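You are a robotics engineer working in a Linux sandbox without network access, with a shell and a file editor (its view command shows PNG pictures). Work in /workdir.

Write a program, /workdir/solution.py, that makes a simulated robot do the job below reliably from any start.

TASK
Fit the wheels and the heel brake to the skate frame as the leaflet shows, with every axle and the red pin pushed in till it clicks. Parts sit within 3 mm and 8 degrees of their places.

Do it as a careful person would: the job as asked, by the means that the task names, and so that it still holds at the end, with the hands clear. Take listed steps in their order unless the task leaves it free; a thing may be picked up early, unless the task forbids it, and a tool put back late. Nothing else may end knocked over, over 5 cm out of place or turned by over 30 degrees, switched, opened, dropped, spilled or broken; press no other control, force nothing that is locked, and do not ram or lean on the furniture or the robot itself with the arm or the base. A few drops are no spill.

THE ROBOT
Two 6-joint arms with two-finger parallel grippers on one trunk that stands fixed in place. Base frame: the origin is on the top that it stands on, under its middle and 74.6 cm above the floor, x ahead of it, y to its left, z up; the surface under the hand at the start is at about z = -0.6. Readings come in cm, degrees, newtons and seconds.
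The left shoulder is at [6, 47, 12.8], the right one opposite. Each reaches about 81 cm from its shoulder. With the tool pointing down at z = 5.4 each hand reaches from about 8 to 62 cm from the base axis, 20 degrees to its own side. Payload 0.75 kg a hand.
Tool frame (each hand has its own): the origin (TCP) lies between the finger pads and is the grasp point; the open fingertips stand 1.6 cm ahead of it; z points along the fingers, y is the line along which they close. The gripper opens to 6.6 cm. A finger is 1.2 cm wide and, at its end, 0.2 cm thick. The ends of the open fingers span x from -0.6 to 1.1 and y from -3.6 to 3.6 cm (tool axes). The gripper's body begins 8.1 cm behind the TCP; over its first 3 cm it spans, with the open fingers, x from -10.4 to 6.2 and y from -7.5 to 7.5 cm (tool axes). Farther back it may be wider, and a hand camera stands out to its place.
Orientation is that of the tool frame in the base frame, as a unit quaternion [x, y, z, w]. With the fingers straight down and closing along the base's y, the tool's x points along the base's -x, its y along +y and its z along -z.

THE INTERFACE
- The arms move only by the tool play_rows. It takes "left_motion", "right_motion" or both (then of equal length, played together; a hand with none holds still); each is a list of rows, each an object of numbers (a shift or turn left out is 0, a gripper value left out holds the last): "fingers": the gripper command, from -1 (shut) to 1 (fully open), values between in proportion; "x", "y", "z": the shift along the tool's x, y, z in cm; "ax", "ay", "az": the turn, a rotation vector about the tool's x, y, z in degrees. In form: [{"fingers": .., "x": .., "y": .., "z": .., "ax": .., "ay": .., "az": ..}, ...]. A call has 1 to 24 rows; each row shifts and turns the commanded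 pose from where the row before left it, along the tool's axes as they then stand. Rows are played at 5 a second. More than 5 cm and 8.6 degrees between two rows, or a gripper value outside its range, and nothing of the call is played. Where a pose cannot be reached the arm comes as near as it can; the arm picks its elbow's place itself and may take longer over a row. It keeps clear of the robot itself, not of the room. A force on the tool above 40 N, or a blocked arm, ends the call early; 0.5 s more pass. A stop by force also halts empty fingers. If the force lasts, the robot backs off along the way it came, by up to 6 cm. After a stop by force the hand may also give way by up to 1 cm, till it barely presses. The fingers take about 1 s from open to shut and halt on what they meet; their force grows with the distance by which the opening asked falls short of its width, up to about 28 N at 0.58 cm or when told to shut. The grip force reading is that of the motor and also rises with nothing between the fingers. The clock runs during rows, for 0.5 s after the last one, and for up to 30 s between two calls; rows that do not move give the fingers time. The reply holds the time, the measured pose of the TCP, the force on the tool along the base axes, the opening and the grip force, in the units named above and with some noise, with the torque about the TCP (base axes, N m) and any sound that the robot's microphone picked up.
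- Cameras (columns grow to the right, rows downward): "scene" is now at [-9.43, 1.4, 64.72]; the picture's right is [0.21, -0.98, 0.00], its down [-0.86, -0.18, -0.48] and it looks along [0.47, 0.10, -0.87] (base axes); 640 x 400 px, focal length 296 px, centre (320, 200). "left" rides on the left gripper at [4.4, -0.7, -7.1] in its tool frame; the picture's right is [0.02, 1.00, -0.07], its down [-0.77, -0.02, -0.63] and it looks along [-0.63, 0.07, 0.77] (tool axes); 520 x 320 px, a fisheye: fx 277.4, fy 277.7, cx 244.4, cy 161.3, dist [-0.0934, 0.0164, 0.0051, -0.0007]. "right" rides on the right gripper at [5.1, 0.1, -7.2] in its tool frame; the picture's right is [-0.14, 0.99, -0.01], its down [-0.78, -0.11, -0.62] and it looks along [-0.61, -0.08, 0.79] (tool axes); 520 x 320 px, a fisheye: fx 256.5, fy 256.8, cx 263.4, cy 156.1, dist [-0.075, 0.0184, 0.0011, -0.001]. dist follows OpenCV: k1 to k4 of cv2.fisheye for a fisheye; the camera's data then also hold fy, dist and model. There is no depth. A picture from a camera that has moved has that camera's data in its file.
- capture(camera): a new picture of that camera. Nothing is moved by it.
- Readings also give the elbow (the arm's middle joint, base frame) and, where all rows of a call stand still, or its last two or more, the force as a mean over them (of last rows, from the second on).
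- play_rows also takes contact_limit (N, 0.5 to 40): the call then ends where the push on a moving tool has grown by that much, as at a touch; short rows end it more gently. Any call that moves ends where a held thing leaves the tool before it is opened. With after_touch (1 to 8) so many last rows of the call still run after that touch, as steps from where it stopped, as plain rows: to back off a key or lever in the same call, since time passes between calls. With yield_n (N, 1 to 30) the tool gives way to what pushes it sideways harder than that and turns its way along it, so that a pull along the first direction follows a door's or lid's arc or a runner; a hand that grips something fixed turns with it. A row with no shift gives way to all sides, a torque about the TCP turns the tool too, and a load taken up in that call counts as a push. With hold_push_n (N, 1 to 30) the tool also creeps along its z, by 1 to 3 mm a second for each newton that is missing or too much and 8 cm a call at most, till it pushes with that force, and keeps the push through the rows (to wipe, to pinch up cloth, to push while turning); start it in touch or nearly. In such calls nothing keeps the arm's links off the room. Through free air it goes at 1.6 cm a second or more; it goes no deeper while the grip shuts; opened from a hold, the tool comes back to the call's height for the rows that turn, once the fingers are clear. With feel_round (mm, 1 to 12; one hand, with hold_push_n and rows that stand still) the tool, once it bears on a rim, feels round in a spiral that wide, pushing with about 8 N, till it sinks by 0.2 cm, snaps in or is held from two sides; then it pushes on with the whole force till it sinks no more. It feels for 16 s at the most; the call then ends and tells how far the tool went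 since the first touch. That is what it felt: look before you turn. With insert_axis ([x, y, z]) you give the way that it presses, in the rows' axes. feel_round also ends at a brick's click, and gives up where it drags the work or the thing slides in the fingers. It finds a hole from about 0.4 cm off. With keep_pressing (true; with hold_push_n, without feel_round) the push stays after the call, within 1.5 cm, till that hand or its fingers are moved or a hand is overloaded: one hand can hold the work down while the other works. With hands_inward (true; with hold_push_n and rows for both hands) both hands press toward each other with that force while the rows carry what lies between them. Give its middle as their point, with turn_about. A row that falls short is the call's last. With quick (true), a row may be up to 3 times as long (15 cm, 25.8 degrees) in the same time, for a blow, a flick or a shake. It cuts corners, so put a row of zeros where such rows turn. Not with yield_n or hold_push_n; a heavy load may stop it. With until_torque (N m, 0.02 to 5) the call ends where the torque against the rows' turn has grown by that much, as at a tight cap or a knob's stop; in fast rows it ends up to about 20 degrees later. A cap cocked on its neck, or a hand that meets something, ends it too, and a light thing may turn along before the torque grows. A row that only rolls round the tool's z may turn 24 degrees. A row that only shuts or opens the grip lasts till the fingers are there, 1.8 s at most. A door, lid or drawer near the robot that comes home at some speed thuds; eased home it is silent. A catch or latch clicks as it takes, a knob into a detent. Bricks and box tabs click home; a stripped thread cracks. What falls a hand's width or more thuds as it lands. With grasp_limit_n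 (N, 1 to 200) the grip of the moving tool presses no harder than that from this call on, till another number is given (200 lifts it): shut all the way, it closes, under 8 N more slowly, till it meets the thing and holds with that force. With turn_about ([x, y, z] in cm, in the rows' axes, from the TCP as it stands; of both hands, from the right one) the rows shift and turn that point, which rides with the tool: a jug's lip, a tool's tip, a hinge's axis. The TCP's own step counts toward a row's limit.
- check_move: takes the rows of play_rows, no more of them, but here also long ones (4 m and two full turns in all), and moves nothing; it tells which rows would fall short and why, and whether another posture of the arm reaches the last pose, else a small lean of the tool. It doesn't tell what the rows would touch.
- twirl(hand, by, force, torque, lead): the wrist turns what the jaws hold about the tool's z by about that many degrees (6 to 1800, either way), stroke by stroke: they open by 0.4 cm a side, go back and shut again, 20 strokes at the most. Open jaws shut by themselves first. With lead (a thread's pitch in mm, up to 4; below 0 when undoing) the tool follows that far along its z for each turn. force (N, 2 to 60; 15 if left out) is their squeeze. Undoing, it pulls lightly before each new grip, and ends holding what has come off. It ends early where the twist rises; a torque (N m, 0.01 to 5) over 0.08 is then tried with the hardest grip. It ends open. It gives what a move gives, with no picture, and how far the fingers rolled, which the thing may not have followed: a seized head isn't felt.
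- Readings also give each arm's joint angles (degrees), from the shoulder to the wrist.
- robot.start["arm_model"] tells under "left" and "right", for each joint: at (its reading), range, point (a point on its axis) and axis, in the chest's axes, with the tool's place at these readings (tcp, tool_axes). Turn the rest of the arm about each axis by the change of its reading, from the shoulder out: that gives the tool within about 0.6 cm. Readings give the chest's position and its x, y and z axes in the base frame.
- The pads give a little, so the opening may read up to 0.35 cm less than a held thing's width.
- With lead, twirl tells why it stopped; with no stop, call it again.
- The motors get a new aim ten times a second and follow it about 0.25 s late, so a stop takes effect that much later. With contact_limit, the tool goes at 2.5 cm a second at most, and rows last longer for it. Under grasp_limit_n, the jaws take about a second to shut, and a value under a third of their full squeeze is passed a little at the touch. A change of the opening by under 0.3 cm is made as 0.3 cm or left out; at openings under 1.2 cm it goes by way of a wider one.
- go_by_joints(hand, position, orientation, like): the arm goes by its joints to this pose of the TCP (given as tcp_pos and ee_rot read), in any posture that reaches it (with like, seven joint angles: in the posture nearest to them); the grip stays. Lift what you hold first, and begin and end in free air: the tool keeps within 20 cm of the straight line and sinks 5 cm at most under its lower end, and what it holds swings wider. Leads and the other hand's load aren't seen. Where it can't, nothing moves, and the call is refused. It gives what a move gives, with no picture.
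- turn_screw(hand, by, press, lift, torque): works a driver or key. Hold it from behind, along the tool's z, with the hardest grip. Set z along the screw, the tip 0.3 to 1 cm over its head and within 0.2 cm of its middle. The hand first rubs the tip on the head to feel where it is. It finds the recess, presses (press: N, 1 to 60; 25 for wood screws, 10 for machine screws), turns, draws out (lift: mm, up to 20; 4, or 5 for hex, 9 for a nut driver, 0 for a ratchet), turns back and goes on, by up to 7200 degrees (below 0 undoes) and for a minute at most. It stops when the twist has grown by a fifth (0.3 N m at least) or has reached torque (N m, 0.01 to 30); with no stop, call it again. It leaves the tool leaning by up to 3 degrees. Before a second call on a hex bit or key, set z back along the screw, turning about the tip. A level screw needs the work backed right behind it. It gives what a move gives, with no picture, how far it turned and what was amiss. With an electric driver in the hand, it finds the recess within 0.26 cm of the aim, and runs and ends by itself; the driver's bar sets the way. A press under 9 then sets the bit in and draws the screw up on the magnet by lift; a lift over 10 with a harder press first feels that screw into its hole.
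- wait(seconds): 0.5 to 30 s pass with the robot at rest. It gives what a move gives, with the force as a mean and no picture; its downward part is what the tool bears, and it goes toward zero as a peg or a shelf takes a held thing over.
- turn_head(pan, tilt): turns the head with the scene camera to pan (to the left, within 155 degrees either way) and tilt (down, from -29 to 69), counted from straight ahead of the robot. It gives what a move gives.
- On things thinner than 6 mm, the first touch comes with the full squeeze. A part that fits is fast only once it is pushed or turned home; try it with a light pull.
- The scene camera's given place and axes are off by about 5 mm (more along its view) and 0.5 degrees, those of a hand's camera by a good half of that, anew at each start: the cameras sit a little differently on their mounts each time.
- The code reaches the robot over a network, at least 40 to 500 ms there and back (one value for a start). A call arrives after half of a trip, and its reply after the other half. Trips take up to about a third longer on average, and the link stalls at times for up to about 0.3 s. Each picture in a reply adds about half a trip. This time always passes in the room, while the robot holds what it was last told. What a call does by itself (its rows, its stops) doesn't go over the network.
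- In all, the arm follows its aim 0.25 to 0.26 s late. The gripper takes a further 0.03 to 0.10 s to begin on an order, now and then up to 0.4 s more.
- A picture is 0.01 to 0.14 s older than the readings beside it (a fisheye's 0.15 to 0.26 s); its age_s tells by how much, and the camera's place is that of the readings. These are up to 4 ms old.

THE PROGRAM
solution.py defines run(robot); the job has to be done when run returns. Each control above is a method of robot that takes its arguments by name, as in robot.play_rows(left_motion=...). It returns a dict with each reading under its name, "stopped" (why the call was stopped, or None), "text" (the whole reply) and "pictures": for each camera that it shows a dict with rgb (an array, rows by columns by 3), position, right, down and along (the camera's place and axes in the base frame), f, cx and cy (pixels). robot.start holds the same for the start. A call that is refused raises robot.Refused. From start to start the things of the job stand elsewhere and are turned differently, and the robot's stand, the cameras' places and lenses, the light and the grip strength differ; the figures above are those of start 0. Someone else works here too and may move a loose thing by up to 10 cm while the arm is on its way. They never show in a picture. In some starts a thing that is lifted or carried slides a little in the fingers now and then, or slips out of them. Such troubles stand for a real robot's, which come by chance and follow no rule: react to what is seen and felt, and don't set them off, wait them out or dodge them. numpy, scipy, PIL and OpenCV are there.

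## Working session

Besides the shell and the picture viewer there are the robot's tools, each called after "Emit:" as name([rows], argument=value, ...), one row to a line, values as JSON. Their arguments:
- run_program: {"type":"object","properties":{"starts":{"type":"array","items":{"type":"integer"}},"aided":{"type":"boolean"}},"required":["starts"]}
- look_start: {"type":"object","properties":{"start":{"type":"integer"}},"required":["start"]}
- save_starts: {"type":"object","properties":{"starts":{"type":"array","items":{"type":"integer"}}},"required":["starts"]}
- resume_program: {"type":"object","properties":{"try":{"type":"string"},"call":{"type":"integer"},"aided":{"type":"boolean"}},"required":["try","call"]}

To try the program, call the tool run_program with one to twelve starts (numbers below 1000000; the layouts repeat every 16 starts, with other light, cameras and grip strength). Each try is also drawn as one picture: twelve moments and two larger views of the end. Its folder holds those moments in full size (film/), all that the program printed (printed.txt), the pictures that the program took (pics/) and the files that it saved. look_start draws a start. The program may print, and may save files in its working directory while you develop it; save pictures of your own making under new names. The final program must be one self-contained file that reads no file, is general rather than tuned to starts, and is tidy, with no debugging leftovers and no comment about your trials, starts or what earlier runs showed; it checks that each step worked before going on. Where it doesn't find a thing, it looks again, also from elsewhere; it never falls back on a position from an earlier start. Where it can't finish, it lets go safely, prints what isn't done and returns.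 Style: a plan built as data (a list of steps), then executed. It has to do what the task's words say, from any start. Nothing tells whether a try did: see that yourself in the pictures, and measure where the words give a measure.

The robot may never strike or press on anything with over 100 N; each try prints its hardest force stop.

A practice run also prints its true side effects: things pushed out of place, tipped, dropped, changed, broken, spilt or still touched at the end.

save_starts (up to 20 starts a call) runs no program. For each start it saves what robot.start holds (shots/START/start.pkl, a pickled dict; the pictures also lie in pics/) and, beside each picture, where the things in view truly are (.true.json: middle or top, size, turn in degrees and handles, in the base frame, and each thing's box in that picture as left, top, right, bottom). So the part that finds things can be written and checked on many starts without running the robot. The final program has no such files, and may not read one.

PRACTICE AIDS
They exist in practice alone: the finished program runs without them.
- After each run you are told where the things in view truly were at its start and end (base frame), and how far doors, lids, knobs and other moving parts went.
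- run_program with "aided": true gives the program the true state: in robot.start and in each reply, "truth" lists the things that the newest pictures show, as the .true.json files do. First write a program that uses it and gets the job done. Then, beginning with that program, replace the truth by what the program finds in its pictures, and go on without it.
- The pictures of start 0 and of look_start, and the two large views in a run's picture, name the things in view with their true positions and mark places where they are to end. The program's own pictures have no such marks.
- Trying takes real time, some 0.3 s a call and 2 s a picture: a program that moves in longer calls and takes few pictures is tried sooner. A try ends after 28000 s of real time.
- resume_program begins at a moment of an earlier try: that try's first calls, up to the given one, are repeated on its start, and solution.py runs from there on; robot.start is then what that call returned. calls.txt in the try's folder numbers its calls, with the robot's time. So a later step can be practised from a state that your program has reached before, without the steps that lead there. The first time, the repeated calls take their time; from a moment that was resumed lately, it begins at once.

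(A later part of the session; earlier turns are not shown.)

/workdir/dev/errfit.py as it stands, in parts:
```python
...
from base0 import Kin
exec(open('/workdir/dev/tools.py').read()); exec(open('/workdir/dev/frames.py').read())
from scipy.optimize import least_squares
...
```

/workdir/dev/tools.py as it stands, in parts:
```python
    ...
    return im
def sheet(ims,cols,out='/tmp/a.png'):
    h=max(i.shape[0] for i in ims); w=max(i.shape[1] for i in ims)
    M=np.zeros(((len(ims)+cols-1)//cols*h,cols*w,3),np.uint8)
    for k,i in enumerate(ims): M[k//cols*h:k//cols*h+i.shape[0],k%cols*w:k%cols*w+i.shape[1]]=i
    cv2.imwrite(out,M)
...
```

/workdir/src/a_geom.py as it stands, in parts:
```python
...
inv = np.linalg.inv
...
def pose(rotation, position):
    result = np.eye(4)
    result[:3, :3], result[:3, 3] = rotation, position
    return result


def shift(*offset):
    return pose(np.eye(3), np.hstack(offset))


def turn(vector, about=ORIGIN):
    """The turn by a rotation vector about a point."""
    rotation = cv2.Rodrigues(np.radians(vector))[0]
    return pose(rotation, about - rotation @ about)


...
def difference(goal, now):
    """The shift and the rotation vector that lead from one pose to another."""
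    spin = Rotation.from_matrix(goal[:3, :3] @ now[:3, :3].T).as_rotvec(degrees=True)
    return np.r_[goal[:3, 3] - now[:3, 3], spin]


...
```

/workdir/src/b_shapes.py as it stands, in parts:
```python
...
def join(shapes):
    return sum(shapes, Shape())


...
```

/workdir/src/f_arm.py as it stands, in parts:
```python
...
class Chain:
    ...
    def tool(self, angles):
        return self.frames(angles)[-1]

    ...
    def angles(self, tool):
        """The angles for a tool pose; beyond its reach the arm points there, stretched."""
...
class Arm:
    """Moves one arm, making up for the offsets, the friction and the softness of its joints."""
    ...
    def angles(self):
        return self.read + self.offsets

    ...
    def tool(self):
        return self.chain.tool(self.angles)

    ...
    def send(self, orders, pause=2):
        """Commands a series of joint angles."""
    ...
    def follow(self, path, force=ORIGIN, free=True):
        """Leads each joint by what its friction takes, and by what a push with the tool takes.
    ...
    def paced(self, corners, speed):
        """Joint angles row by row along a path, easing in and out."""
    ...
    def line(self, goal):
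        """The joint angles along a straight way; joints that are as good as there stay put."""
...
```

```bash
cd /workdir && cat > dev/e5.py <<'E'
import pickle
DOWN=np.diag([-1.,1,-1,1])
def run(robot):
    log=[]
    try:
        A={h:Arm(robot,h) for h in ('left','right')}
        def trav(a,T): a.follow(a.paced(np.linspace(a.angles,a.chain.angles(T),8),4))
        trav(A['left'],shift(26,45,25)@DOWN)
        a=A['right']; trav(a,shift(25,5,20)@turn(X*20)@turn(Y*-20)@DOWN)
        def go(tag,steps,pause=2):
            a.send([a.order+d for d in np.cumsum(steps,0)] if len(steps) else [],pause); log.append((tag,a.order,a.read,a.chain.tool(a.order),a.tool))
        u=np.array([1,1,-1,1,1,1.])
        for i in range(6): go('still',[])
        for i in range(10): go('tiny',[u*.005*(-1)**i])
        for i in range(6): go('tinymany',[u*.005*(-1)**k for k in range(12)])
        go('pre',[u*.2]*5)
        for i in range(24): go('ramp',[u*.04])
        for i in range(10): go('slow',[u*.02]*12)
        for i in range(10): go('mid',[u*.1]*5)
        for i in range(10): go('fast',[u*.4]*2)
        for i in range(16): go('rep%d'%(i%2),[u*(-1)**i*x for x in (.3,.5,.5,.3,.2,.1,.05,.03,.02)])
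        for i in range(6): go('still2',[])
    finally:
        pickle.dump(log,open('log.pkl','wb'))
E
cat src/a_geom.py src/f_arm.py dev/e5.py > solution.py
```

```text
(no output)
```

Emit:
run_program(starts=[3], aided=true)

```text
start 3: the program crashed; ended at 144 s after 80 calls; force stops 0; side effects: none; picture: runs/008_start3/film.png
truly, at the start (base frame, cm): white wheel middle [26.7, 52.8, 4.2], turned 119.0 degrees; orange wheel middle [20.8, 49.4, 4.4], turned 119.0 degrees; orange wheel middle [22.3, 60.8, 4.4], turned 119.0 degrees; white wheel middle [16.3, 57.6, 4.2], turned 119.0 degrees; brake holder middle [35.8, -9.1, 1.8], turned -78.0 degrees; brake pad middle [46.9, -2.2, 1.9], turned -63.0 degrees; gold axle middle [19.8, -20.2, 2.0], turned -96.0 degrees; gold axle middle [20.6, -8.3, 2.0], turned -96.0 degrees; gold axle middle [19.8, -16.2, 2.0], turned -96.0 degrees; black axle middle [20.2, -12.2, 2.0], turned -96.0 degrees; red pin middle [19.4, -24.2, 1.9], turned -96.0 degrees; skate leaflet middle [44.1, 23.7, 13.3], turned -85.0 degrees; axle rest middle [19.6, -16.2, 1.0], turned -96.0 degrees; wheel rack middle [21.5, 55.2, 1.3], turned -61.0 degrees
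truly, at the end (base frame, cm): white wheel middle [26.7, 52.8, 4.2], turned 119.0 degrees; orange wheel middle [20.8, 49.4, 4.4], turned 119.0 degrees; orange wheel middle [22.3, 60.8, 4.4], turned 119.0 degrees; white wheel middle [16.3, 57.6, 4.2], turned 119.0 degrees; brake holder middle [35.8, -9.1, 1.8], turned -78.0 degrees; brake pad middle [46.9, -2.2, 1.9], turned -63.0 degrees; gold axle middle [19.8, -20.2, 2.0], turned -96.0 degrees; gold axle middle [20.6, -8.3, 2.0], turned -96.0 degrees; gold axle middle [19.8, -16.2, 2.0], turned -96.0 degrees; black axle middle [20.2, -12.2, 2.0], turned -96.0 degrees; red pin middle [19.4, -24.2, 1.9], turned -96.0 degrees; wheel rack middle [21.5, 55.2, 1.3], turned -61.0 degrees; axle rest middle [19.6, -16.2, 1.0], turned -96.0 degrees; skate leaflet middle [44.1, 23.7, 13.3], turned -85.0 degrees
Traceback (most recent call last):
  File "solution.py", line 258, in run
    for i in range(16): go('rep%d'%(i%2),[u*(-1)**i*x for x in (.3,.5,.5,.3,.2,.1,.05,.03,.02)])
                        ~~^^^^^^^^^^^^^^^^^^^^^^^^^^^^^^^^^^^^^^^^^^^^^^^^^^^^^^^^^^^^^^^^^^^^^^
  File "solution.py", line 248, in go
    a.send([a.order+d for d in np.cumsum(steps,0)] if len(steps) else [],pause); log.append((tag,a.order,a.read,a.chain.tool(a.order),a.tool))
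    ~~~~~~^^^^^^^^^^^^^^^^^^^^^^^^^^^^^^^^^^^^^^^^^^^^^^^^^^^^^^^^^^^^^^^^^^^^^
  File "solution.py", line 172, in send
    self.play(rows[first:first + 24])
    ~~~~~~~~~^^^^^^^^^^^^^^^^^^^^^^^^
  File "solution.py", line 157, in play
    raise Trouble(f"the {self.side} arm stopped: {reply['stopped'] or 'a pose is out of its reach'}")
<run_path>.Trouble: the right arm stopped: a pose is out of its reach
```

```bash
cd /workdir && python - <<'E'
exec(open('/workdir/dev/tools.py').read())
L=pickle.load(open('runs/008_start3/log.pkl','rb'))
W=1800;im=np.full((1080,W,3),255,np.uint8); dx=W/len(L)
for j in range(9):
    y0=60+120*j; cv2.line(im,(0,y0),(W,y0),(200,200,200),1)
    v=np.array([(e[1]-e[2])[j] if j<6 else (e[3]-e[4])[j-6,3] for e in L]); m=np.median(v); cv2.putText(im,'%d med %.2f'%(j,m),(2,y0-30),0,.5,(0,0,255),1)
    P=np.c_[(np.arange(len(L))+.5)*dx,y0-(v-m)*(100 if j<6 else 80)].astype(np.int32); cv2.polylines(im,[P],False,(255*(j%2),0,0),1)
    for p in P: cv2.circle(im,tuple(map(int,p)),2,(0,0,0),-1)
prev=''
for i,e in enumerate(L):
    if e[0][:3]!=prev[:3] or (e[0]!=prev and 'rep' not in e[0]): cv2.line(im,(int(i*dx),0),(int(i*dx),1080),(0,180,0),1); cv2.putText(im,e[0],(int(i*dx),12),0,.5,(0,100,0),1)
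    prev=e[0]
cv2.imwrite('/tmp/a.png',im)
for t in dict.fromkeys(e[0] for e in L):
    print(t,np.std([e[1]-e[2] for e in L if e[0]==t],0),np.std([(e[3]-e[4])[:3,3] for e in L if e[0]==t],0))
E
```

```text
still [0. 0. 0. 0. 0. 0.] [0. 0. 0.]
tiny [0.01 0.   0.01 0.   0.   0.01] [0.01 0.   0.  ]
tinymany [0.   0.03 0.04 0.01 0.07 0.01] [0.   0.01 0.  ]
pre [0. 0. 0. 0. 0. 0.] [0. 0. 0.]
ramp [0.07 0.07 0.11 0.14 0.17 0.09] [0.06 0.04 0.05]
slow [0.05 0.26 0.7  0.14 0.73 0.19] [0.07 0.04 0.15]
mid [0.08 0.14 0.22 0.19 0.25 0.13] [0.05 0.04 0.11]
fast [0.04 0.19 0.31 0.08 0.32 0.22] [0.04 0.05 0.05]
```

View /tmp/a.png

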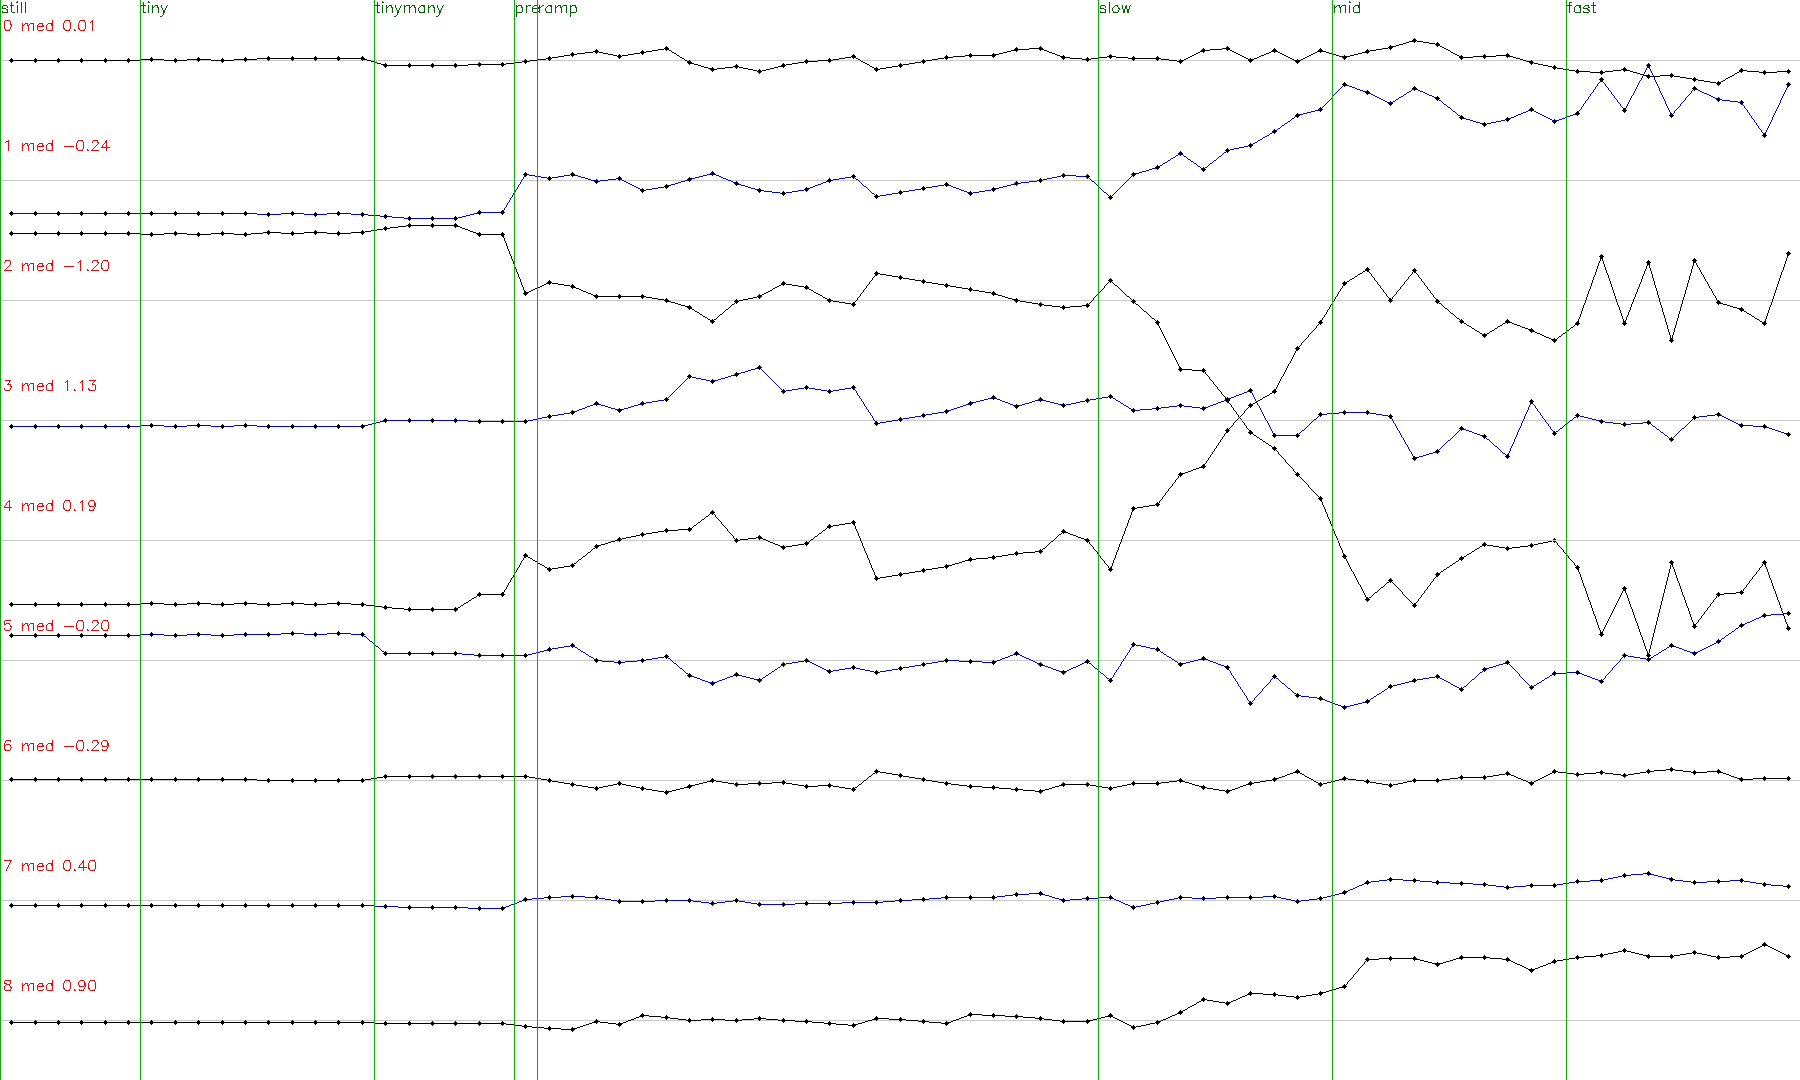

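```bash
cd /workdir && cat > dev/e5.py <<'E'
import pickle
DOWN=np.diag([-1.,1,-1,1])
def run(robot):
    log=[]
    def cam(p): return pose(Rotation.from_matrix(np.c_[p['right'],p['down'],p['along']]).as_matrix(),p['position'])
    try:
        A={h:Arm(robot,h) for h in ('left','right')}
        M=inv(cam(robot.start['pictures']['right']))@A['right'].tool
        def trav(a,T): a.follow(a.paced(np.linspace(a.angles,a.chain.angles(T),8),4))
        trav(A['left'],shift(26,45,25)@DOWN)
        a=A['right']; trav(a,shift(25,-4,18)@turn(X*10)@turn(Y*-20)@DOWN)
        def go(tag,steps,pause=2):
            a.send([a.order+d for d in np.cumsum(steps,0)] if len(steps) else [],pause); T=cam(robot.capture(camera='right')['pictures']['right'])@M
            log.append((tag,a.order,a.chain.angles(T),a.chain.tool(a.order),T,a.read))
        I=np.eye(6)
        for j in (0,1,4):
            go('pre%d'%j,[I[j]*.2]*7)
            for i in range(22): go('ra%d'%j,[I[j]*.03])
            for i in range(8): go('sl%d'%j,[I[j]*.03]*8)
            for i in range(8): go('st%d'%j,[I[j]*.25])
        u=np.array([1,-1,1,1,1,1.])
        for i in range(14): go('rep%d'%(i%2),[u*(-1)**i*x for x in (.3,.5,.5,.3,.2,.1,.05,.03,.02)])
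        for i in range(14): go('Rep%d'%(i%2),[u*(-1)**i*x for x in (.4,.4,.4,.4,.4)])
    finally:
        pickle.dump(log,open('log.pkl','wb'))
E
cat src/a_geom.py src/f_arm.py dev/e5.py > solution.py
```

```text
(no output)
```

Emit:
run_program(starts=[3], aided=true)

```text
start 3: the program ran to its end; ended at 260 s after 292 calls; force stops 0; side effects: none; picture: runs/009_start3/film.png
truly, at the start (base frame, cm): white wheel middle [26.7, 52.8, 4.2], turned 119.0 degrees; orange wheel middle [20.8, 49.4, 4.4], turned 119.0 degrees; orange wheel middle [22.3, 60.8, 4.4], turned 119.0 degrees; white wheel middle [16.3, 57.6, 4.2], turned 119.0 degrees; brake holder middle [35.8, -9.1, 1.8], turned -78.0 degrees; brake pad middle [46.9, -2.2, 1.9], turned -63.0 degrees; gold axle middle [19.8, -20.2, 2.0], turned -96.0 degrees; gold axle middle [20.6, -8.3, 2.0], turned -96.0 degrees; gold axle middle [19.8, -16.2, 2.0], turned -96.0 degrees; black axle middle [20.2, -12.2, 2.0], turned -96.0 degrees; red pin middle [19.4, -24.2, 1.9], turned -96.0 degrees; skate leaflet middle [44.1, 23.7, 13.3], turned -85.0 degrees; axle rest middle [19.6, -16.2, 1.0], turned -96.0 degrees; wheel rack middle [21.5, 55.2, 1.3], turned -61.0 degrees
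truly, at the end (base frame, cm): white wheel middle [26.7, 52.8, 4.2], turned 119.0 degrees; orange wheel middle [20.8, 49.4, 4.4], turned 119.0 degrees; orange wheel middle [22.3, 60.8, 4.4], turned 119.0 degrees; white wheel middle [16.3, 57.6, 4.2], turned 119.0 degrees; brake holder middle [35.8, -9.1, 1.8], turned -78.0 degrees; brake pad middle [46.9, -2.2, 1.9], turned -63.0 degrees; gold axle middle [19.8, -20.2, 2.0], turned -96.0 degrees; gold axle middle [20.6, -8.3, 2.0], turned -96.0 degrees; gold axle middle [19.8, -16.2, 2.0], turned -96.0 degrees; black axle middle [20.2, -12.2, 2.0], turned -96.0 degrees; red pin middle [19.4, -24.2, 1.9], turned -96.0 degrees; axle rest middle [19.6, -16.2, 1.0], turned -96.0 degrees; wheel rack middle [21.5, 55.2, 1.3], turned -61.0 degrees; skate leaflet middle [44.1, 23.7, 13.3], turned -85.0 degrees
```

```bash
cd /workdir && python - <<'E'
exec(open('/workdir/dev/tools.py').read())
L=pickle.load(open('runs/009_start3/log.pkl','rb'))
W=1800;im=np.full((900,W,3),255,np.uint8); dx=W/len(L)
for j in range(6):
    y0=75+150*j; cv2.line(im,(0,y0),(W,y0),(200,200,200),1)
    v=np.array([(e[1]-e[2])[j] for e in L]); m=np.median(v); cv2.putText(im,'%d med %.2f'%(j,m),(2,y0-30),0,.5,(0,0,255),1)
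    P=np.c_[(np.arange(len(L))+.5)*dx,y0-(v-m)*150].astype(np.int32); cv2.polylines(im,[P],False,(255*(j%2),0,0),1)
    for p in P: cv2.circle(im,tuple(map(int,p)),2,(0,0,0),-1)
prev=''
for i,e in enumerate(L):
    if e[0][:3]!=prev[:3] and 'pre' not in e[0]: cv2.line(im,(int(i*dx),0),(int(i*dx),1080),(0,180,0),1); cv2.putText(im,e[0],(int(i*dx),12),0,.5,(0,100,0),1)
    prev=e[0]
cv2.imwrite('/tmp/a.png',im)
for t in dict.fromkeys(e[0] for e in L):
    if 'pre' not in t: print(t,np.mean([e[1]-e[2] for e in L if e[0]==t],0),np.std([e[1]-e[2] for e in L if e[0]==t],0),np.std([(e[3]-e[4])[:3,3] for e in L if e[0]==t],0))
for j in (0,1,4): print(np.diff([e[2][j] for e in L if e[0] in('ra%d'%j,'sl%d'%j,'st%d'%j)]))
E
```

```text
ra0 [ 0.06 -0.45 -0.67  1.01 -0.38 -0.48] [0.05 0.02 0.04 0.04 0.25 0.02] [0.05 0.09 0.03]
sl0 [ 0.22 -0.46 -0.29  0.67 -0.74 -0.09] [0.09 0.02 0.18 0.14 0.28 0.23] [0.05 0.05 0.08]
st0 [ 0.21 -0.45 -0.01  0.38 -0.89  0.25] [0.1  0.02 0.06 0.1  0.17 0.03] [0.07 0.09 0.04]
ra1 [ 0.13  0.01 -0.04  0.39 -0.71  0.45] [0.01 0.1  0.03 0.01 0.15 0.02] [0.01 0.04 0.08]
sl1 [ 0.04 -0.1   0.11  0.36 -1.25  0.46] [0.11 0.09 0.1  0.08 0.26 0.11] [0.07 0.05 0.07]
st1 [-0.2  -0.03  0.38  0.45 -1.5   0.39] [0.01 0.09 0.05 0.01 0.09 0.03] [0.01 0.04 0.08]
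ra4 [-0.2  -0.12  0.4   0.43 -1.42  0.37] [0.01 0.01 0.03 0.02 0.1  0.  ] [0.01 0.04 0.02]
sl4 [-0.2  -0.28  0.48  0.26 -1.6   0.44] [0.01 0.04 0.06 0.07 0.17 0.09] [0.02 0.06 0.01]
st4 [-0.2  -0.39  0.65  0.09 -1.64  0.8 ] [0.01 0.02 0.02 0.02 0.21 0.03] [0.02 0.07 0.01]
rep0 [ 0.18 -1.23  1.01  0.25 -1.52  0.91] [0.07 0.1  0.16 0.12 0.12 0.18] [0.08 0.06 0.05]
rep1 [-0.36 -0.06  0.23 -0.2  -1.85  0.54] [0.1  0.09 0.12 0.12 0.19 0.16] [0.04 0.04 0.05]
Rep0 [ 0.12 -1.04  0.87  0.28 -1.51  0.79] [0.1  0.13 0.16 0.12 0.14 0.1 ] [0.06 0.09 0.03]
Rep1 [-0.33  0.11  0.03 -0.08 -1.84  0.56] [0.06 0.13 0.22 0.08 0.14 0.08] [0.04 0.07 0.04]
[-0.    0.    0.05 -0.    0.    0.05 -0.    0.    0.    0.12  0.   -0.    0.17  0.    0.    0.    0.01 -0.    0.    0.    0.11  0.2   0.31  0.02  0.43  0.06  0.25  0.17
  0.29  0.23  0.37  0.43 -0.01  0.28  0.14  0.46  0.21]
[0.13 0.   0.   0.02 0.   0.   0.03 0.   0.13 0.   0.13 0.   0.   0.   0.02 0.   0.34 0.   0.   0.   0.1  0.08 0.37 0.07 0.33 0.39 0.02 0.39 0.3  0.01 0.49 0.09 0.26
 0.06 0.37 0.31 0.3 ]
[ 0.    0.    0.    0.26  0.14  0.    0.    0.   -0.    0.    0.    0.    0.   -0.1   0.33  0.    0.    0.    0.    0.    0.    0.57 -0.1   0.64 -0.1   0.61 -0.05  0.61
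  0.    0.64  0.02 -0.02  0.51  0.    0.54  0.    0.  ]
```

View /tmp/a.png

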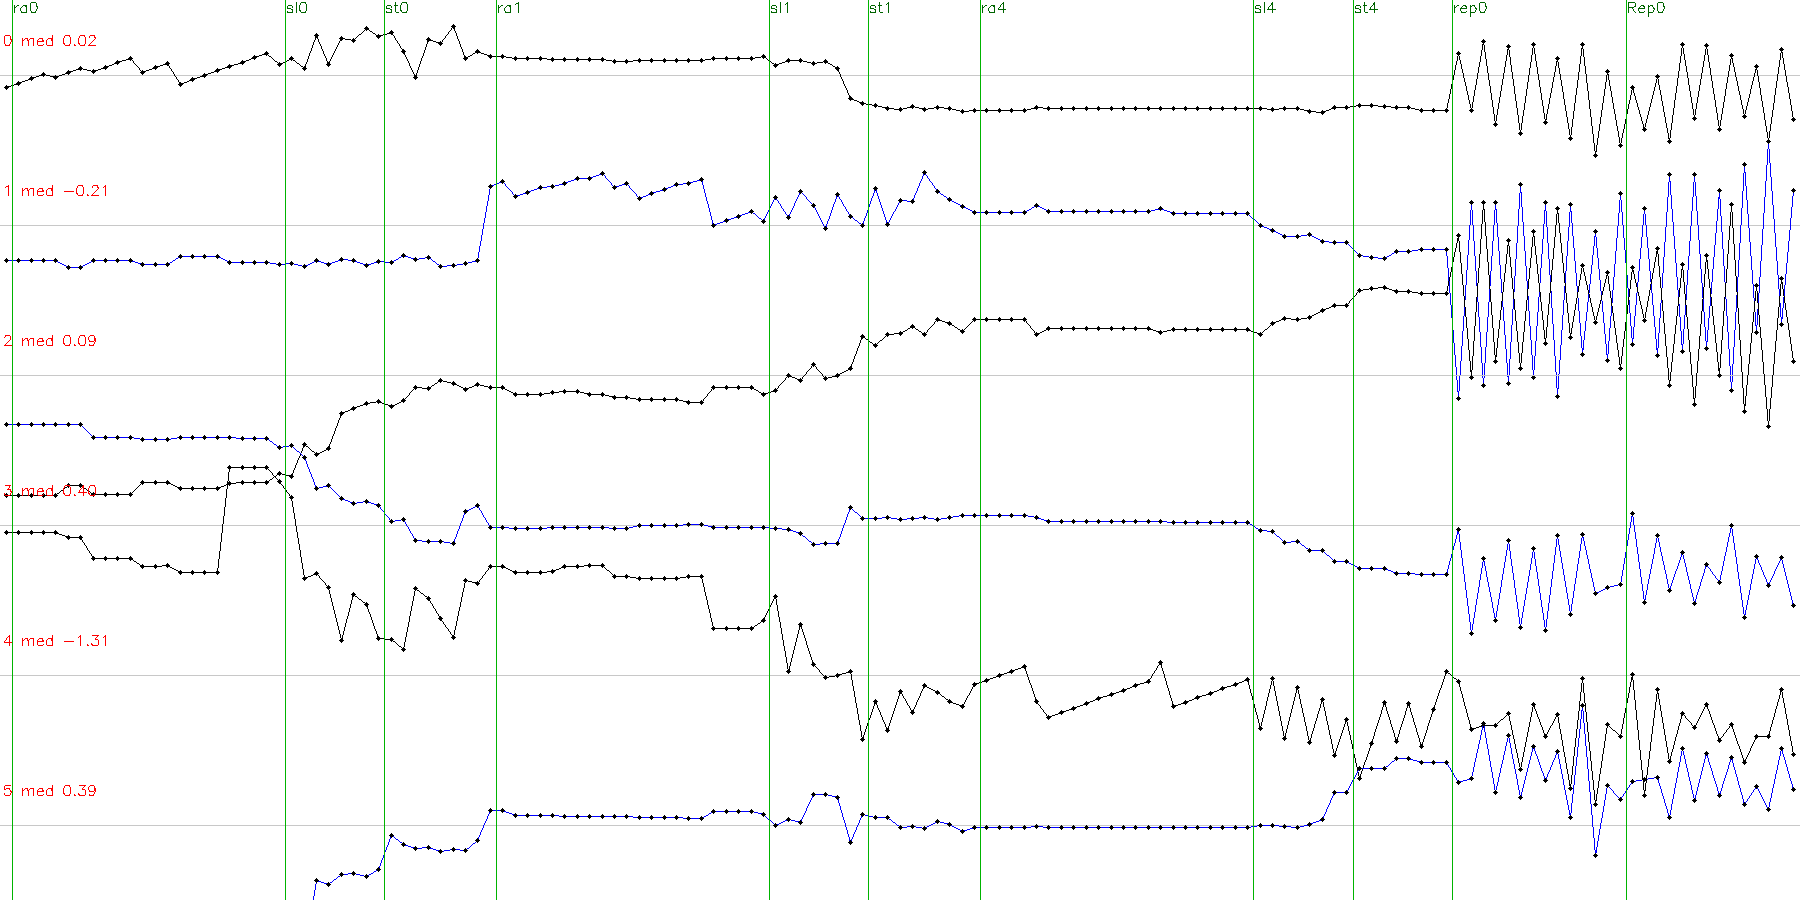

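```bash
cd /workdir && python - <<'E'
exec(open('/workdir/dev/tools.py').read())
L=pickle.load(open('runs/009_start3/log.pkl','rb'))
p=None
for i,e in enumerate(L[:118]):
    if p is None or abs(e[2]-p[2]).max()>.02: print(i,e[0],difference(e[4],e[3]),'dq',e[2]-(p or e)[2])
    p=e
E
```

```text
0 pre0 [ 0.19 -0.42 -0.71 -1.57 -0.57 -0.32] dq [0. 0. 0. 0. 0. 0.]
4 ra0 [ 0.24 -0.44 -0.71 -1.56 -0.57 -0.39] dq [ 0.05  0.   -0.    0.   -0.   -0.  ]
5 ra0 [ 0.27 -0.43 -0.71 -1.58 -0.57 -0.43] dq [-0.    0.05 -0.07 -0.    0.04 -0.01]
7 ra0 [ 0.24 -0.5  -0.73 -1.69 -0.46 -0.51] dq [ 0.05 -0.05  0.06  0.08  0.14  0.02]
11 ra0 [ 0.24 -0.48 -0.71 -1.69 -0.45 -0.5 ] dq [ 0.12  0.03 -0.08  0.02  0.05 -0.02]
14 ra0 [ 0.18 -0.49 -0.69 -1.71 -0.47 -0.46] dq [ 0.17 -0.06  0.04 -0.02  0.04  0.03]
18 ra0 [ 0.3  -0.27 -0.65 -1.06 -0.59 -0.34] dq [ 0.01  0.04 -0.04  0.01 -0.7  -0.01]
22 ra0 [ 0.3  -0.28 -0.64 -1.11 -0.54 -0.34] dq [ 0.11  0.02 -0.06  0.06  0.09 -0.06]
23 sl0 [ 0.33 -0.33 -0.65 -1.2  -0.53 -0.48] dq [ 0.2  -0.01  0.02 -0.02  0.11  0.07]
24 sl0 [ 0.25 -0.4  -0.59 -1.5  -0.4  -0.6 ] dq [ 0.31  0.02 -0.21  0.08  0.54  0.01]
25 sl0 [ 0.35 -0.47 -0.61 -1.61 -0.3  -0.36] dq [ 0.02 -0.04  0.07  0.2  -0.04 -0.51]
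26 sl0 [ 0.22 -0.43 -0.62 -1.68 -0.3  -0.22] dq [ 0.43  0.03 -0.04 -0.02  0.1   0.03]
27 sl0 [ 0.34 -0.51 -0.48 -1.76 -0.24 -0.46] dq [ 0.06 -0.03 -0.23  0.08  0.35 -0.06]
28 sl0 [ 0.33 -0.38 -0.45 -1.43 -0.27 -0.35] dq [ 0.25  0.   -0.03  0.04 -0.3  -0.01]
29 sl0 [ 0.39 -0.41 -0.46 -1.49 -0.27 -0.46] dq [ 0.17  0.03 -0.03 -0.01  0.06  0.02]
30 sl0 [ 0.34 -0.47 -0.45 -1.67 -0.23 -0.45] dq [ 0.29 -0.03 -0.01  0.03  0.23 -0.05]
31 st0 [ 0.33 -0.48 -0.49 -1.77 -0.17 -0.28] dq [ 0.23  0.01  0.03  0.1   0.01 -0.23]
32 st0 [ 0.24 -0.46 -0.43 -1.73 -0.19 -0.23] dq [ 0.37 -0.05 -0.04 -0.01  0.06  0.06]
33 st0 [ 0.08 -0.23 -0.38 -1.25 -0.14  0.03] dq [ 0.43  0.03 -0.09  0.14 -0.41  0.03]
34 st0 [ 0.28 -0.32 -0.38 -1.31 -0.12 -0.24] dq [-0.01 -0.01  0.01  0.01  0.07 -0.01]
35 st0 [ 0.26 -0.33 -0.41 -1.43 -0.1  -0.28] dq [ 0.28  0.06 -0.06  0.    0.13  0.03]
36 st0 [ 0.34 -0.41 -0.42 -1.56 -0.08 -0.42] dq [ 0.14 -0.01  0.02  0.01  0.13 -0.02]
37 st0 [ 0.25 -0.25 -0.38 -1.27 -0.34 -0.07] dq [ 0.46 -0.01  0.04 -0.21 -0.38  0.01]
38 st0 [ 0.3  -0.26 -0.35 -1.26 -0.4  -0.05] dq [ 0.21 -0.02 -0.03 -0.04  0.02 -0.07]
39 pre1 [ 0.22 -0.25  0.04 -0.72 -0.4   0.19] dq [ 0.03  0.91  0.02  0.15 -0.12 -0.2 ]
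41 ra1 [ 0.2  -0.28 -0.05 -0.87 -0.36  0.16] dq [0.01 0.13 0.05 0.   0.04 0.03]
44 ra1 [ 0.2  -0.28  0.02 -0.79 -0.38  0.17] dq [ 0.    0.02 -0.02 -0.   -0.    0.  ]
45 ra1 [ 0.2  -0.26  0.04 -0.72 -0.39  0.18] dq [ 0.    0.   -0.   -0.   -0.04  0.  ]
47 ra1 [ 0.2  -0.27  0.06 -0.7  -0.39  0.18] dq [-0.    0.03  0.02  0.   -0.01 -0.  ]
49 ra1 [ 0.19 -0.29 -0.01 -0.85 -0.36  0.17] dq [0.01 0.13 0.02 0.   0.07 0.  ]
51 ra1 [ 0.2  -0.3  -0.07 -0.94 -0.36  0.16] dq [-0.    0.13  0.02 -0.02  0.01  0.01]
55 ra1 [ 0.19 -0.31 -0.01 -0.86 -0.38  0.16] dq [-0.    0.02  0.02 -0.   -0.01  0.  ]
57 ra1 [ 0.21 -0.38 -0.2  -1.37 -0.29  0.08] dq [-0.02  0.34 -0.1   0.02  0.35 -0.05]
61 ra1 [ 0.21 -0.38 -0.2  -1.34 -0.29  0.06] dq [-0.01  0.1   0.05 -0.   -0.05  0.02]
62 sl1 [ 0.17 -0.31 -0.04 -0.98 -0.33  0.1 ] dq [ 0.06  0.08 -0.03  0.01 -0.16  0.08]
63 sl1 [ 0.19 -0.44 -0.12 -1.49 -0.26 -0.04] dq [-0.03  0.37 -0.1   0.01  0.5  -0.04]
64 sl1 [ 0.18 -0.36  0.02 -1.05 -0.3   0.03] dq [-0.    0.07  0.03  0.03 -0.31  0.02]
65 sl1 [ 0.15 -0.39 -0.02 -1.33 -0.22  0.13] dq [ 0.02  0.33 -0.11  0.08  0.27 -0.19]
66 sl1 [ 0.15 -0.46 -0.2  -1.65 -0.17  0.1 ] dq [-0.01  0.39  0.1  -0.01  0.08  0.  ]
67 sl1 [ 0.12 -0.44  0.   -1.39 -0.21  0.13] dq [ 0.04  0.02 -0.02 -0.   -0.01  0.02]
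68 sl1 [ 0.04 -0.36 -0.07 -1.42 -0.39  0.11] dq [ 0.2   0.39 -0.04 -0.24 -0.02  0.3 ]
69 sl1 [-0.   -0.42 -0.02 -1.74 -0.32  0.17] dq [ 0.03  0.3  -0.21  0.07  0.45 -0.19]
70 st1 [-0.02 -0.36  0.16 -1.31 -0.38  0.24] dq [ 0.01  0.01  0.06 -0.   -0.25  0.02]
71 st1 [-0.02 -0.38 -0.   -1.66 -0.34  0.2 ] dq [ 0.02  0.49 -0.07 -0.01  0.2   0.  ]
72 st1 [-0.03 -0.29  0.14 -1.22 -0.38  0.22] dq [ 0.01  0.09 -0.01  0.01 -0.26  0.07]
73 st1 [-0.01 -0.32  0.16 -1.32 -0.38  0.17] dq [-0.02  0.26 -0.05 -0.01  0.14 -0.01]
74 st1 [-0.02 -0.28  0.3  -1.01 -0.43  0.24] dq [ 0.01  0.06  0.06 -0.   -0.18  0.01]
75 st1 [-0.01 -0.25  0.25 -1.09 -0.41  0.25] dq [-0.01  0.37 -0.1   0.02  0.05 -0.04]
76 st1 [-0.01 -0.28  0.19 -1.23 -0.4   0.23] dq [ 0.01  0.31  0.03 -0.02  0.06  0.02]
77 st1 [-0.03 -0.31  0.12 -1.34 -0.38  0.2 ] dq [ 0.02  0.3   0.05 -0.01  0.04  0.05]
78 pre4 [-0.01 -0.23  0.15 -1.17 -0.4   0.26] dq [-0.01  0.04 -0.08 -0.    1.25 -0.03]
83 ra4 [-0.01 -0.32  0.13 -1.33 -0.37  0.21] dq [-0.02 -0.04  0.1   0.01  0.26 -0.01]
84 ra4 [-0.03 -0.33  0.12 -1.42 -0.33  0.17] dq [ 0.01  0.04 -0.04  0.03  0.14  0.01]
93 ra4 [-0.02 -0.22  0.13 -1.08 -0.36  0.29] dq [-0.   -0.02  0.03 -0.   -0.1   0.  ]
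94 ra4 [-0.03 -0.31  0.1  -1.38 -0.32  0.2 ] dq [ 0.01  0.03 -0.02  0.01  0.33  0.  ]
101 sl4 [-0.05 -0.38  0.02 -1.62 -0.24  0.16] dq [-0.    0.07  0.03  0.05  0.57 -0.02]
102 sl4 [-0.05 -0.23  0.04 -1.26 -0.27  0.26] dq [ 0.01  0.03 -0.07  0.01 -0.1   0.  ]
103 sl4 [-0.07 -0.35  0.01 -1.63 -0.15  0.11] dq [-0.01  0.04 -0.04  0.07  0.64  0.01]
104 sl4 [-0.06 -0.23  0.02 -1.31 -0.19  0.21] dq [ 0.   -0.    0.01 -0.   -0.1   0.01]
105 sl4 [-0.11 -0.35  0.02 -1.64 -0.1   0.12] dq [ 0.02 -0.01 -0.01  0.05  0.61 -0.02]
106 sl4 [-0.1  -0.23  0.02 -1.37 -0.13  0.25] dq [ 0.01  0.05 -0.05  0.   -0.05 -0.04]
107 sl4 [-0.1  -0.35  0.02 -1.74 -0.03  0.25] dq [-0.03  0.01 -0.03  0.07  0.61 -0.18]
109 st4 [-0.11 -0.35 -0.   -1.91  0.03  0.34] dq [-0.01  0.09 -0.1   0.05  0.64 -0.16]
110 st4 [-0.1  -0.27  0.   -1.69  0.01  0.41] dq [ 0.    0.01 -0.01  0.    0.02 -0.  ]
111 st4 [-0.09 -0.17  0.01 -1.43 -0.02  0.49] dq [ 0.    0.01 -0.01 -0.   -0.02  0.  ]
112 st4 [-0.12 -0.27  0.03 -1.67  0.04  0.49] dq [ 0.01 -0.04  0.03  0.03  0.51 -0.07]
114 st4 [-0.14 -0.28  0.03 -1.7   0.06  0.47] dq [ 0.02 -0.01  0.02  0.01  0.54  0.03]
117 rep0 [ 0.28 -0.04 -0.47 -1.87 -0.18  0.21] dq [ 1.62 -1.01  1.61  1.7   2.06  2.13]
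```

```bash
cd /workdir && cat > dev/e5.py <<'E'
import pickle
DOWN=np.diag([-1.,1,-1,1])
def run(robot):
    log=[]
    def cam(p): return pose(Rotation.from_matrix(np.c_[p['right'],p['down'],p['along']]).as_matrix(),p['position'])
    try:
        A={h:Arm(robot,h) for h in ('left','right')}
        M=inv(cam(robot.start['pictures']['right']))@A['right'].tool
        def trav(a,T): a.follow(a.paced(np.linspace(a.angles,a.chain.angles(T),8),4))
        trav(A['left'],shift(26,45,25)@DOWN)
        a=A['right']; trav(a,shift(25,-4,18)@turn(X*10)@turn(Y*-20)@DOWN)
        print(robot.check_move(right_motion=[{'x':1}]))
        def go(tag,steps,pause=2):
            a.send([a.order+d for d in np.cumsum(steps,0)] if len(steps) else [],pause); T=cam(robot.capture(camera='right')['pictures']['right'])@M
            log.append((tag,a.order,a.chain.angles(T),a.chain.tool(a.order),T,a.read))
        I=np.eye(6); u=np.array([1,-1,1,1,1,1.]); kick=[I[5]*3,-I[5]*3]
        for i in range(3): go('still',[],24)
        for i in range(6): go('kick',kick)
        for i in range(4): go('rep',[u*(-1)**i*.5]*5)
        go('pre',[I[4]*.2]*7)
        for i in range(14): go('ra4k',[I[4]*.06]+kick)
        go('pre',[I[0]*.2]*7)
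        for i in range(14): go('ra0k',[I[0]*.03]+kick)
        for i in range(10): go('tiny0',[I[0]*.004]*22)
    finally:
        pickle.dump(log,open('log.pkl','wb'))
E
cat src/a_geom.py src/f_arm.py dev/e5.py > solution.py
```

```text
(no output)
```

Emit:
run_program(starts=[3], aided=true)

```text
start 3: the program ran to its end; ended at 147 s after 109 calls; force stops 0; side effects: none; picture: runs/010_start3/film.png
truly, at the start (base frame, cm): white wheel middle [26.7, 52.8, 4.2], turned 119.0 degrees; orange wheel middle [20.8, 49.4, 4.4], turned 119.0 degrees; orange wheel middle [22.3, 60.8, 4.4], turned 119.0 degrees; white wheel middle [16.3, 57.6, 4.2], turned 119.0 degrees; brake holder middle [35.8, -9.1, 1.8], turned -78.0 degrees; brake pad middle [46.9, -2.2, 1.9], turned -63.0 degrees; gold axle middle [19.8, -20.2, 2.0], turned -96.0 degrees; gold axle middle [20.6, -8.3, 2.0], turned -96.0 degrees; gold axle middle [19.8, -16.2, 2.0], turned -96.0 degrees; black axle middle [20.2, -12.2, 2.0], turned -96.0 degrees; red pin middle [19.4, -24.2, 1.9], turned -96.0 degrees; skate leaflet middle [44.1, 23.7, 13.3], turned -85.0 degrees; axle rest middle [19.6, -16.2, 1.0], turned -96.0 degrees; wheel rack middle [21.5, 55.2, 1.3], turned -61.0 degrees
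truly, at the end (base frame, cm): white wheel middle [26.7, 52.8, 4.2], turned 119.0 degrees; orange wheel middle [20.8, 49.4, 4.4], turned 119.0 degrees; orange wheel middle [22.3, 60.8, 4.4], turned 119.0 degrees; white wheel middle [16.3, 57.6, 4.2], turned 119.0 degrees; brake holder middle [35.8, -9.1, 1.8], turned -78.0 degrees; brake pad middle [46.9, -2.2, 1.9], turned -63.0 degrees; gold axle middle [19.8, -20.2, 2.0], turned -96.0 degrees; gold axle middle [20.6, -8.3, 2.0], turned -96.0 degrees; gold axle middle [19.8, -16.2, 2.0], turned -96.0 degrees; black axle middle [20.2, -12.2, 2.0], turned -96.0 degrees; red pin middle [19.4, -24.2, 1.9], turned -96.0 degrees; axle rest middle [19.6, -16.2, 1.0], turned -96.0 degrees; wheel rack middle [21.5, 55.2, 1.3], turned -61.0 degrees; skate leaflet middle [44.1, 23.7, 13.3], turned -85.0 degrees
{'stopped': None, 'text': 'every row is in reach', 'every row is in reach': '', 'truth': [{'name': 'white wheel', 'centre': [26.7, 52.8, 4.2], 'size': [7.2, 7.2, 3.0], 'yaw': 119.0, 'tilt': 90, 'foot_top_z': [0.1, 8.2]}, {'name': 'orange wheel', 'centre': [20.8, 49.4, 4.4], 'size': [7.6, 7.6, 3.0], 'yaw': 119.0, 'tilt': 90, 'foot_top_z': [0.3, 8.5]}, {'name': 'orange wheel', 'centre': [22.3, 60.8, 4.4], 'size': [7.6, 7.6, 3.0], 'yaw': 119.0, 'tilt': 90, 'foot_top_z': [0.3, 8.5]}, {'name': 'white wheel', 'centre': [16.3, 57.6, 4.2], 'size': [7.2, 7.2, 3.0], 'yaw': 119.0, 'tilt': 90, 'foot_top_z': [0.1, 8.2]}, {'name': 'brake holder', 'centre': [35.8, -9.1, 1.8], 'size': [9.9, 3.7, 4.6], 'yaw': -78.0, 'tilt': 90, 'foot_top_z': [0.0, 3.7]}, {'name': 'brake pad', 'centre': [46.9, -2.2, 1.9], 'size': [3.6, 3.8, 3.0], 'yaw': -63.0, 'tilt': 90, 'foot_top_z': [0.0, 3.8]}, {'name': 'gold axle', 'centre': [19.8, -20.2, 2.0], 'size':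 [1.6, 1.6, 5.7], 'yaw': -96.0, 'tilt': 90, 'foot_top_z': [1.2, 2.8]}, {'name': 'gold axle', 'centre': [20.6, -8.3, 2.0], 'size': [1.6, 1.6, 5.7], 'yaw': -96.0, 'tilt': 90, 'foot_top_z': [1.2, 2.8]}, {'name': 'gold axle', 'centre': [19.8, -16.2, 2.0], 'size': [1.6, 1.6, 5.7], 'yaw': -96.0, 'tilt': 90, 'foot_top_z': [1.2, 2.8]}, {'name': 'black axle', 'centre': [20.2, -12.2, 2.0], 'size': [1.6, 1.6, 6.4], 'yaw': -96.0, 'tilt': 90, 'foot_top_z': [1.2, 2.8]}, {'name': 'red pin', 'centre': [19.4, -24.2, 1.9], 'size': [1.4, 1.4, 6.4], 'yaw': -96.0, 'tilt': 90, 'foot_top_z': [1.2, 2.6]}, {'name': 'axle rest', 'centre': [19.6, -16.2, 1.0], 'size': [20.0, 7.0, 2.1], 'yaw': -96.0, 'tilt': 0, 'foot_top_z': [0.0, 2.1]}, {'name': 'wheel rack', 'centre': [21.5, 55.2, 1.3], 'size': [18.0, 11.2, 2.6], 'yaw': -61.0, 'tilt': 0, 'foot_top_z': [0.0, 2.6]}, {'name': 'skate leaflet', 'centre': [44.1, 23.7, 13.3], 'size': [42.0, 19.3, 26.5], 'yaw': -85.0, 'tilt': 0, 'foot_top_z': [0.0, 26.5]}], 'pictures': {}}
```

```bash
cd /workdir && python - <<'E'
exec(open('/workdir/dev/tools.py').read())
L=pickle.load(open('runs/010_start3/log.pkl','rb'))
p=None
for i,e in enumerate(L):
    print(e[0],' '.join('%d'%x for x in 100*difference(e[4],e[3])),'| dq',' '.join('%d'%x for x in 100*(e[2]-(p or e)[2])))
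    p=e
E
```

```text
still 17 -46 -69 -181 -38 8 | dq 0 0 0 0 0 0
still 17 -46 -69 -181 -38 8 | dq 0 0 0 0 0 0
still 17 -46 -69 -180 -38 9 | dq 0 0 0 0 0 0
kick 17 -34 -64 -105 -47 -84 | dq 10 -4 8 -21 -42 129
kick 17 -29 -66 -111 -44 -52 | dq -1 6 -7 10 -2 -37
kick 17 -37 -65 -138 -43 -48 | dq 0 0 -4 -2 28 -13
kick 18 -36 -66 -131 -45 -70 | dq 1 2 0 -6 -1 26
kick 19 -31 -64 -125 -51 -53 | dq 1 0 -2 -1 -11 -13
kick 15 -28 -64 -111 -40 -60 | dq 0 -1 0 12 -7 8
rep 38 4 -94 -174 -89 16 | dq 250 -151 178 209 252 173
rep -15 -25 -56 -98 -32 13 | dq -222 116 -145 -187 -275 -219
rep 36 5 -110 -150 -58 16 | dq 208 -120 177 223 227 212
rep -26 -35 -69 -137 -14 5 | dq -199 127 -171 -217 -195 -206
pre -12 -22 -63 -111 -56 12 | dq 0 8 -9 -36 106 10
ra4k -13 -27 -63 -129 -42 7 | dq -3 3 -9 11 30 -9
ra4k -10 -26 -61 -115 -49 -13 | dq 0 -2 2 -9 0 27
ra4k -12 -30 -63 -140 -41 10 | dq -2 3 -5 10 24 -37
ra4k -7 -29 -59 -129 -53 -21 | dq 1 0 -2 -16 6 38
ra4k -8 -23 -63 -115 -47 -21 | dq 0 5 0 8 -10 3
ra4k -13 -25 -62 -135 -38 14 | dq 0 0 -3 13 18 -44
ra4k -8 -23 -62 -126 -46 -9 | dq 0 4 -4 -11 3 27
ra4k -6 -27 -62 -134 -44 -21 | dq -2 1 -2 0 17 5
ra4k -1 -26 -60 -129 -57 -20 | dq -2 0 0 -11 -1 1
ra4k -5 -25 -62 -131 -47 0 | dq 0 -1 4 13 1 -22
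ra4k -2 -26 -61 -133 -56 0 | dq 0 0 0 -8 6 0
ra4k -6 -23 -64 -121 -45 -13 | dq 1 0 3 9 -1 17
ra4k -6 -24 -63 -125 -48 -8 | dq 0 0 -1 -2 8 -5
ra4k -3 -24 -63 -127 -44 -3 | dq -5 1 -4 6 8 -13
pre 24 -44 -61 -147 -44 -46 | dq 103 -2 -2 -1 26 -1
ra0k 28 -44 -61 -137 -43 -73 | dq -1 1 -1 -1 -2 24
ra0k 25 -34 -58 -124 -62 -56 | dq 15 1 -3 -16 -15 3
ra0k 23 -40 -59 -138 -44 -46 | dq -2 -2 0 19 13 -25
ra0k 26 -40 -59 -140 -56 -54 | dq 4 1 1 -14 0 12
ra0k 32 -33 -58 -118 -71 -50 | dq 0 0 3 -11 -28 4
ra0k 30 -42 -59 -134 -55 -69 | dq 0 -1 -1 10 25 6
ra0k 27 -33 -60 -120 -47 -36 | dq 2 0 -2 17 -20 -31
ra0k 26 -36 -58 -128 -58 -54 | dq 10 1 -3 -17 15 25
ra0k 20 -32 -58 -132 -67 -35 | dq 14 1 0 -8 0 -5
ra0k 15 -40 -61 -141 -38 -49 | dq -2 -5 5 26 15 -1
ra0k 19 -33 -59 -125 -51 -34 | dq 1 0 0 -7 -22 -9
ra0k 29 -32 -55 -116 -74 -45 | dq 0 0 0 -24 -8 15
ra0k 29 -35 -56 -115 -66 -77 | dq 2 2 -2 2 11 29
ra0k 32 -32 -56 -114 -70 -56 | dq 0 1 -2 0 -9 -22
tiny0 38 -34 -56 -114 -70 -65 | dq 0 0 0 0 0 0
tiny0 45 -37 -56 -114 -70 -74 | dq 0 0 0 0 0 0
tiny0 51 -40 -56 -114 -70 -82 | dq 0 0 0 0 0 0
tiny0 58 -42 -56 -114 -71 -91 | dq 0 0 0 0 0 0
tiny0 65 -45 -56 -114 -71 -100 | dq 0 0 0 0 0 0
tiny0 71 -48 -56 -114 -71 -109 | dq 0 0 0 0 0 0
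tiny0 78 -50 -56 -114 -71 -118 | dq 0 0 0 0 0 0
tiny0 85 -53 -56 -114 -71 -126 | dq 0 0 0 0 0 0
tiny0 91 -55 -56 -113 -71 -135 | dq 0 0 0 0 0 0
tiny0 98 -58 -56 -114 -71 -143 | dq 0 0 0 0 0 0
```

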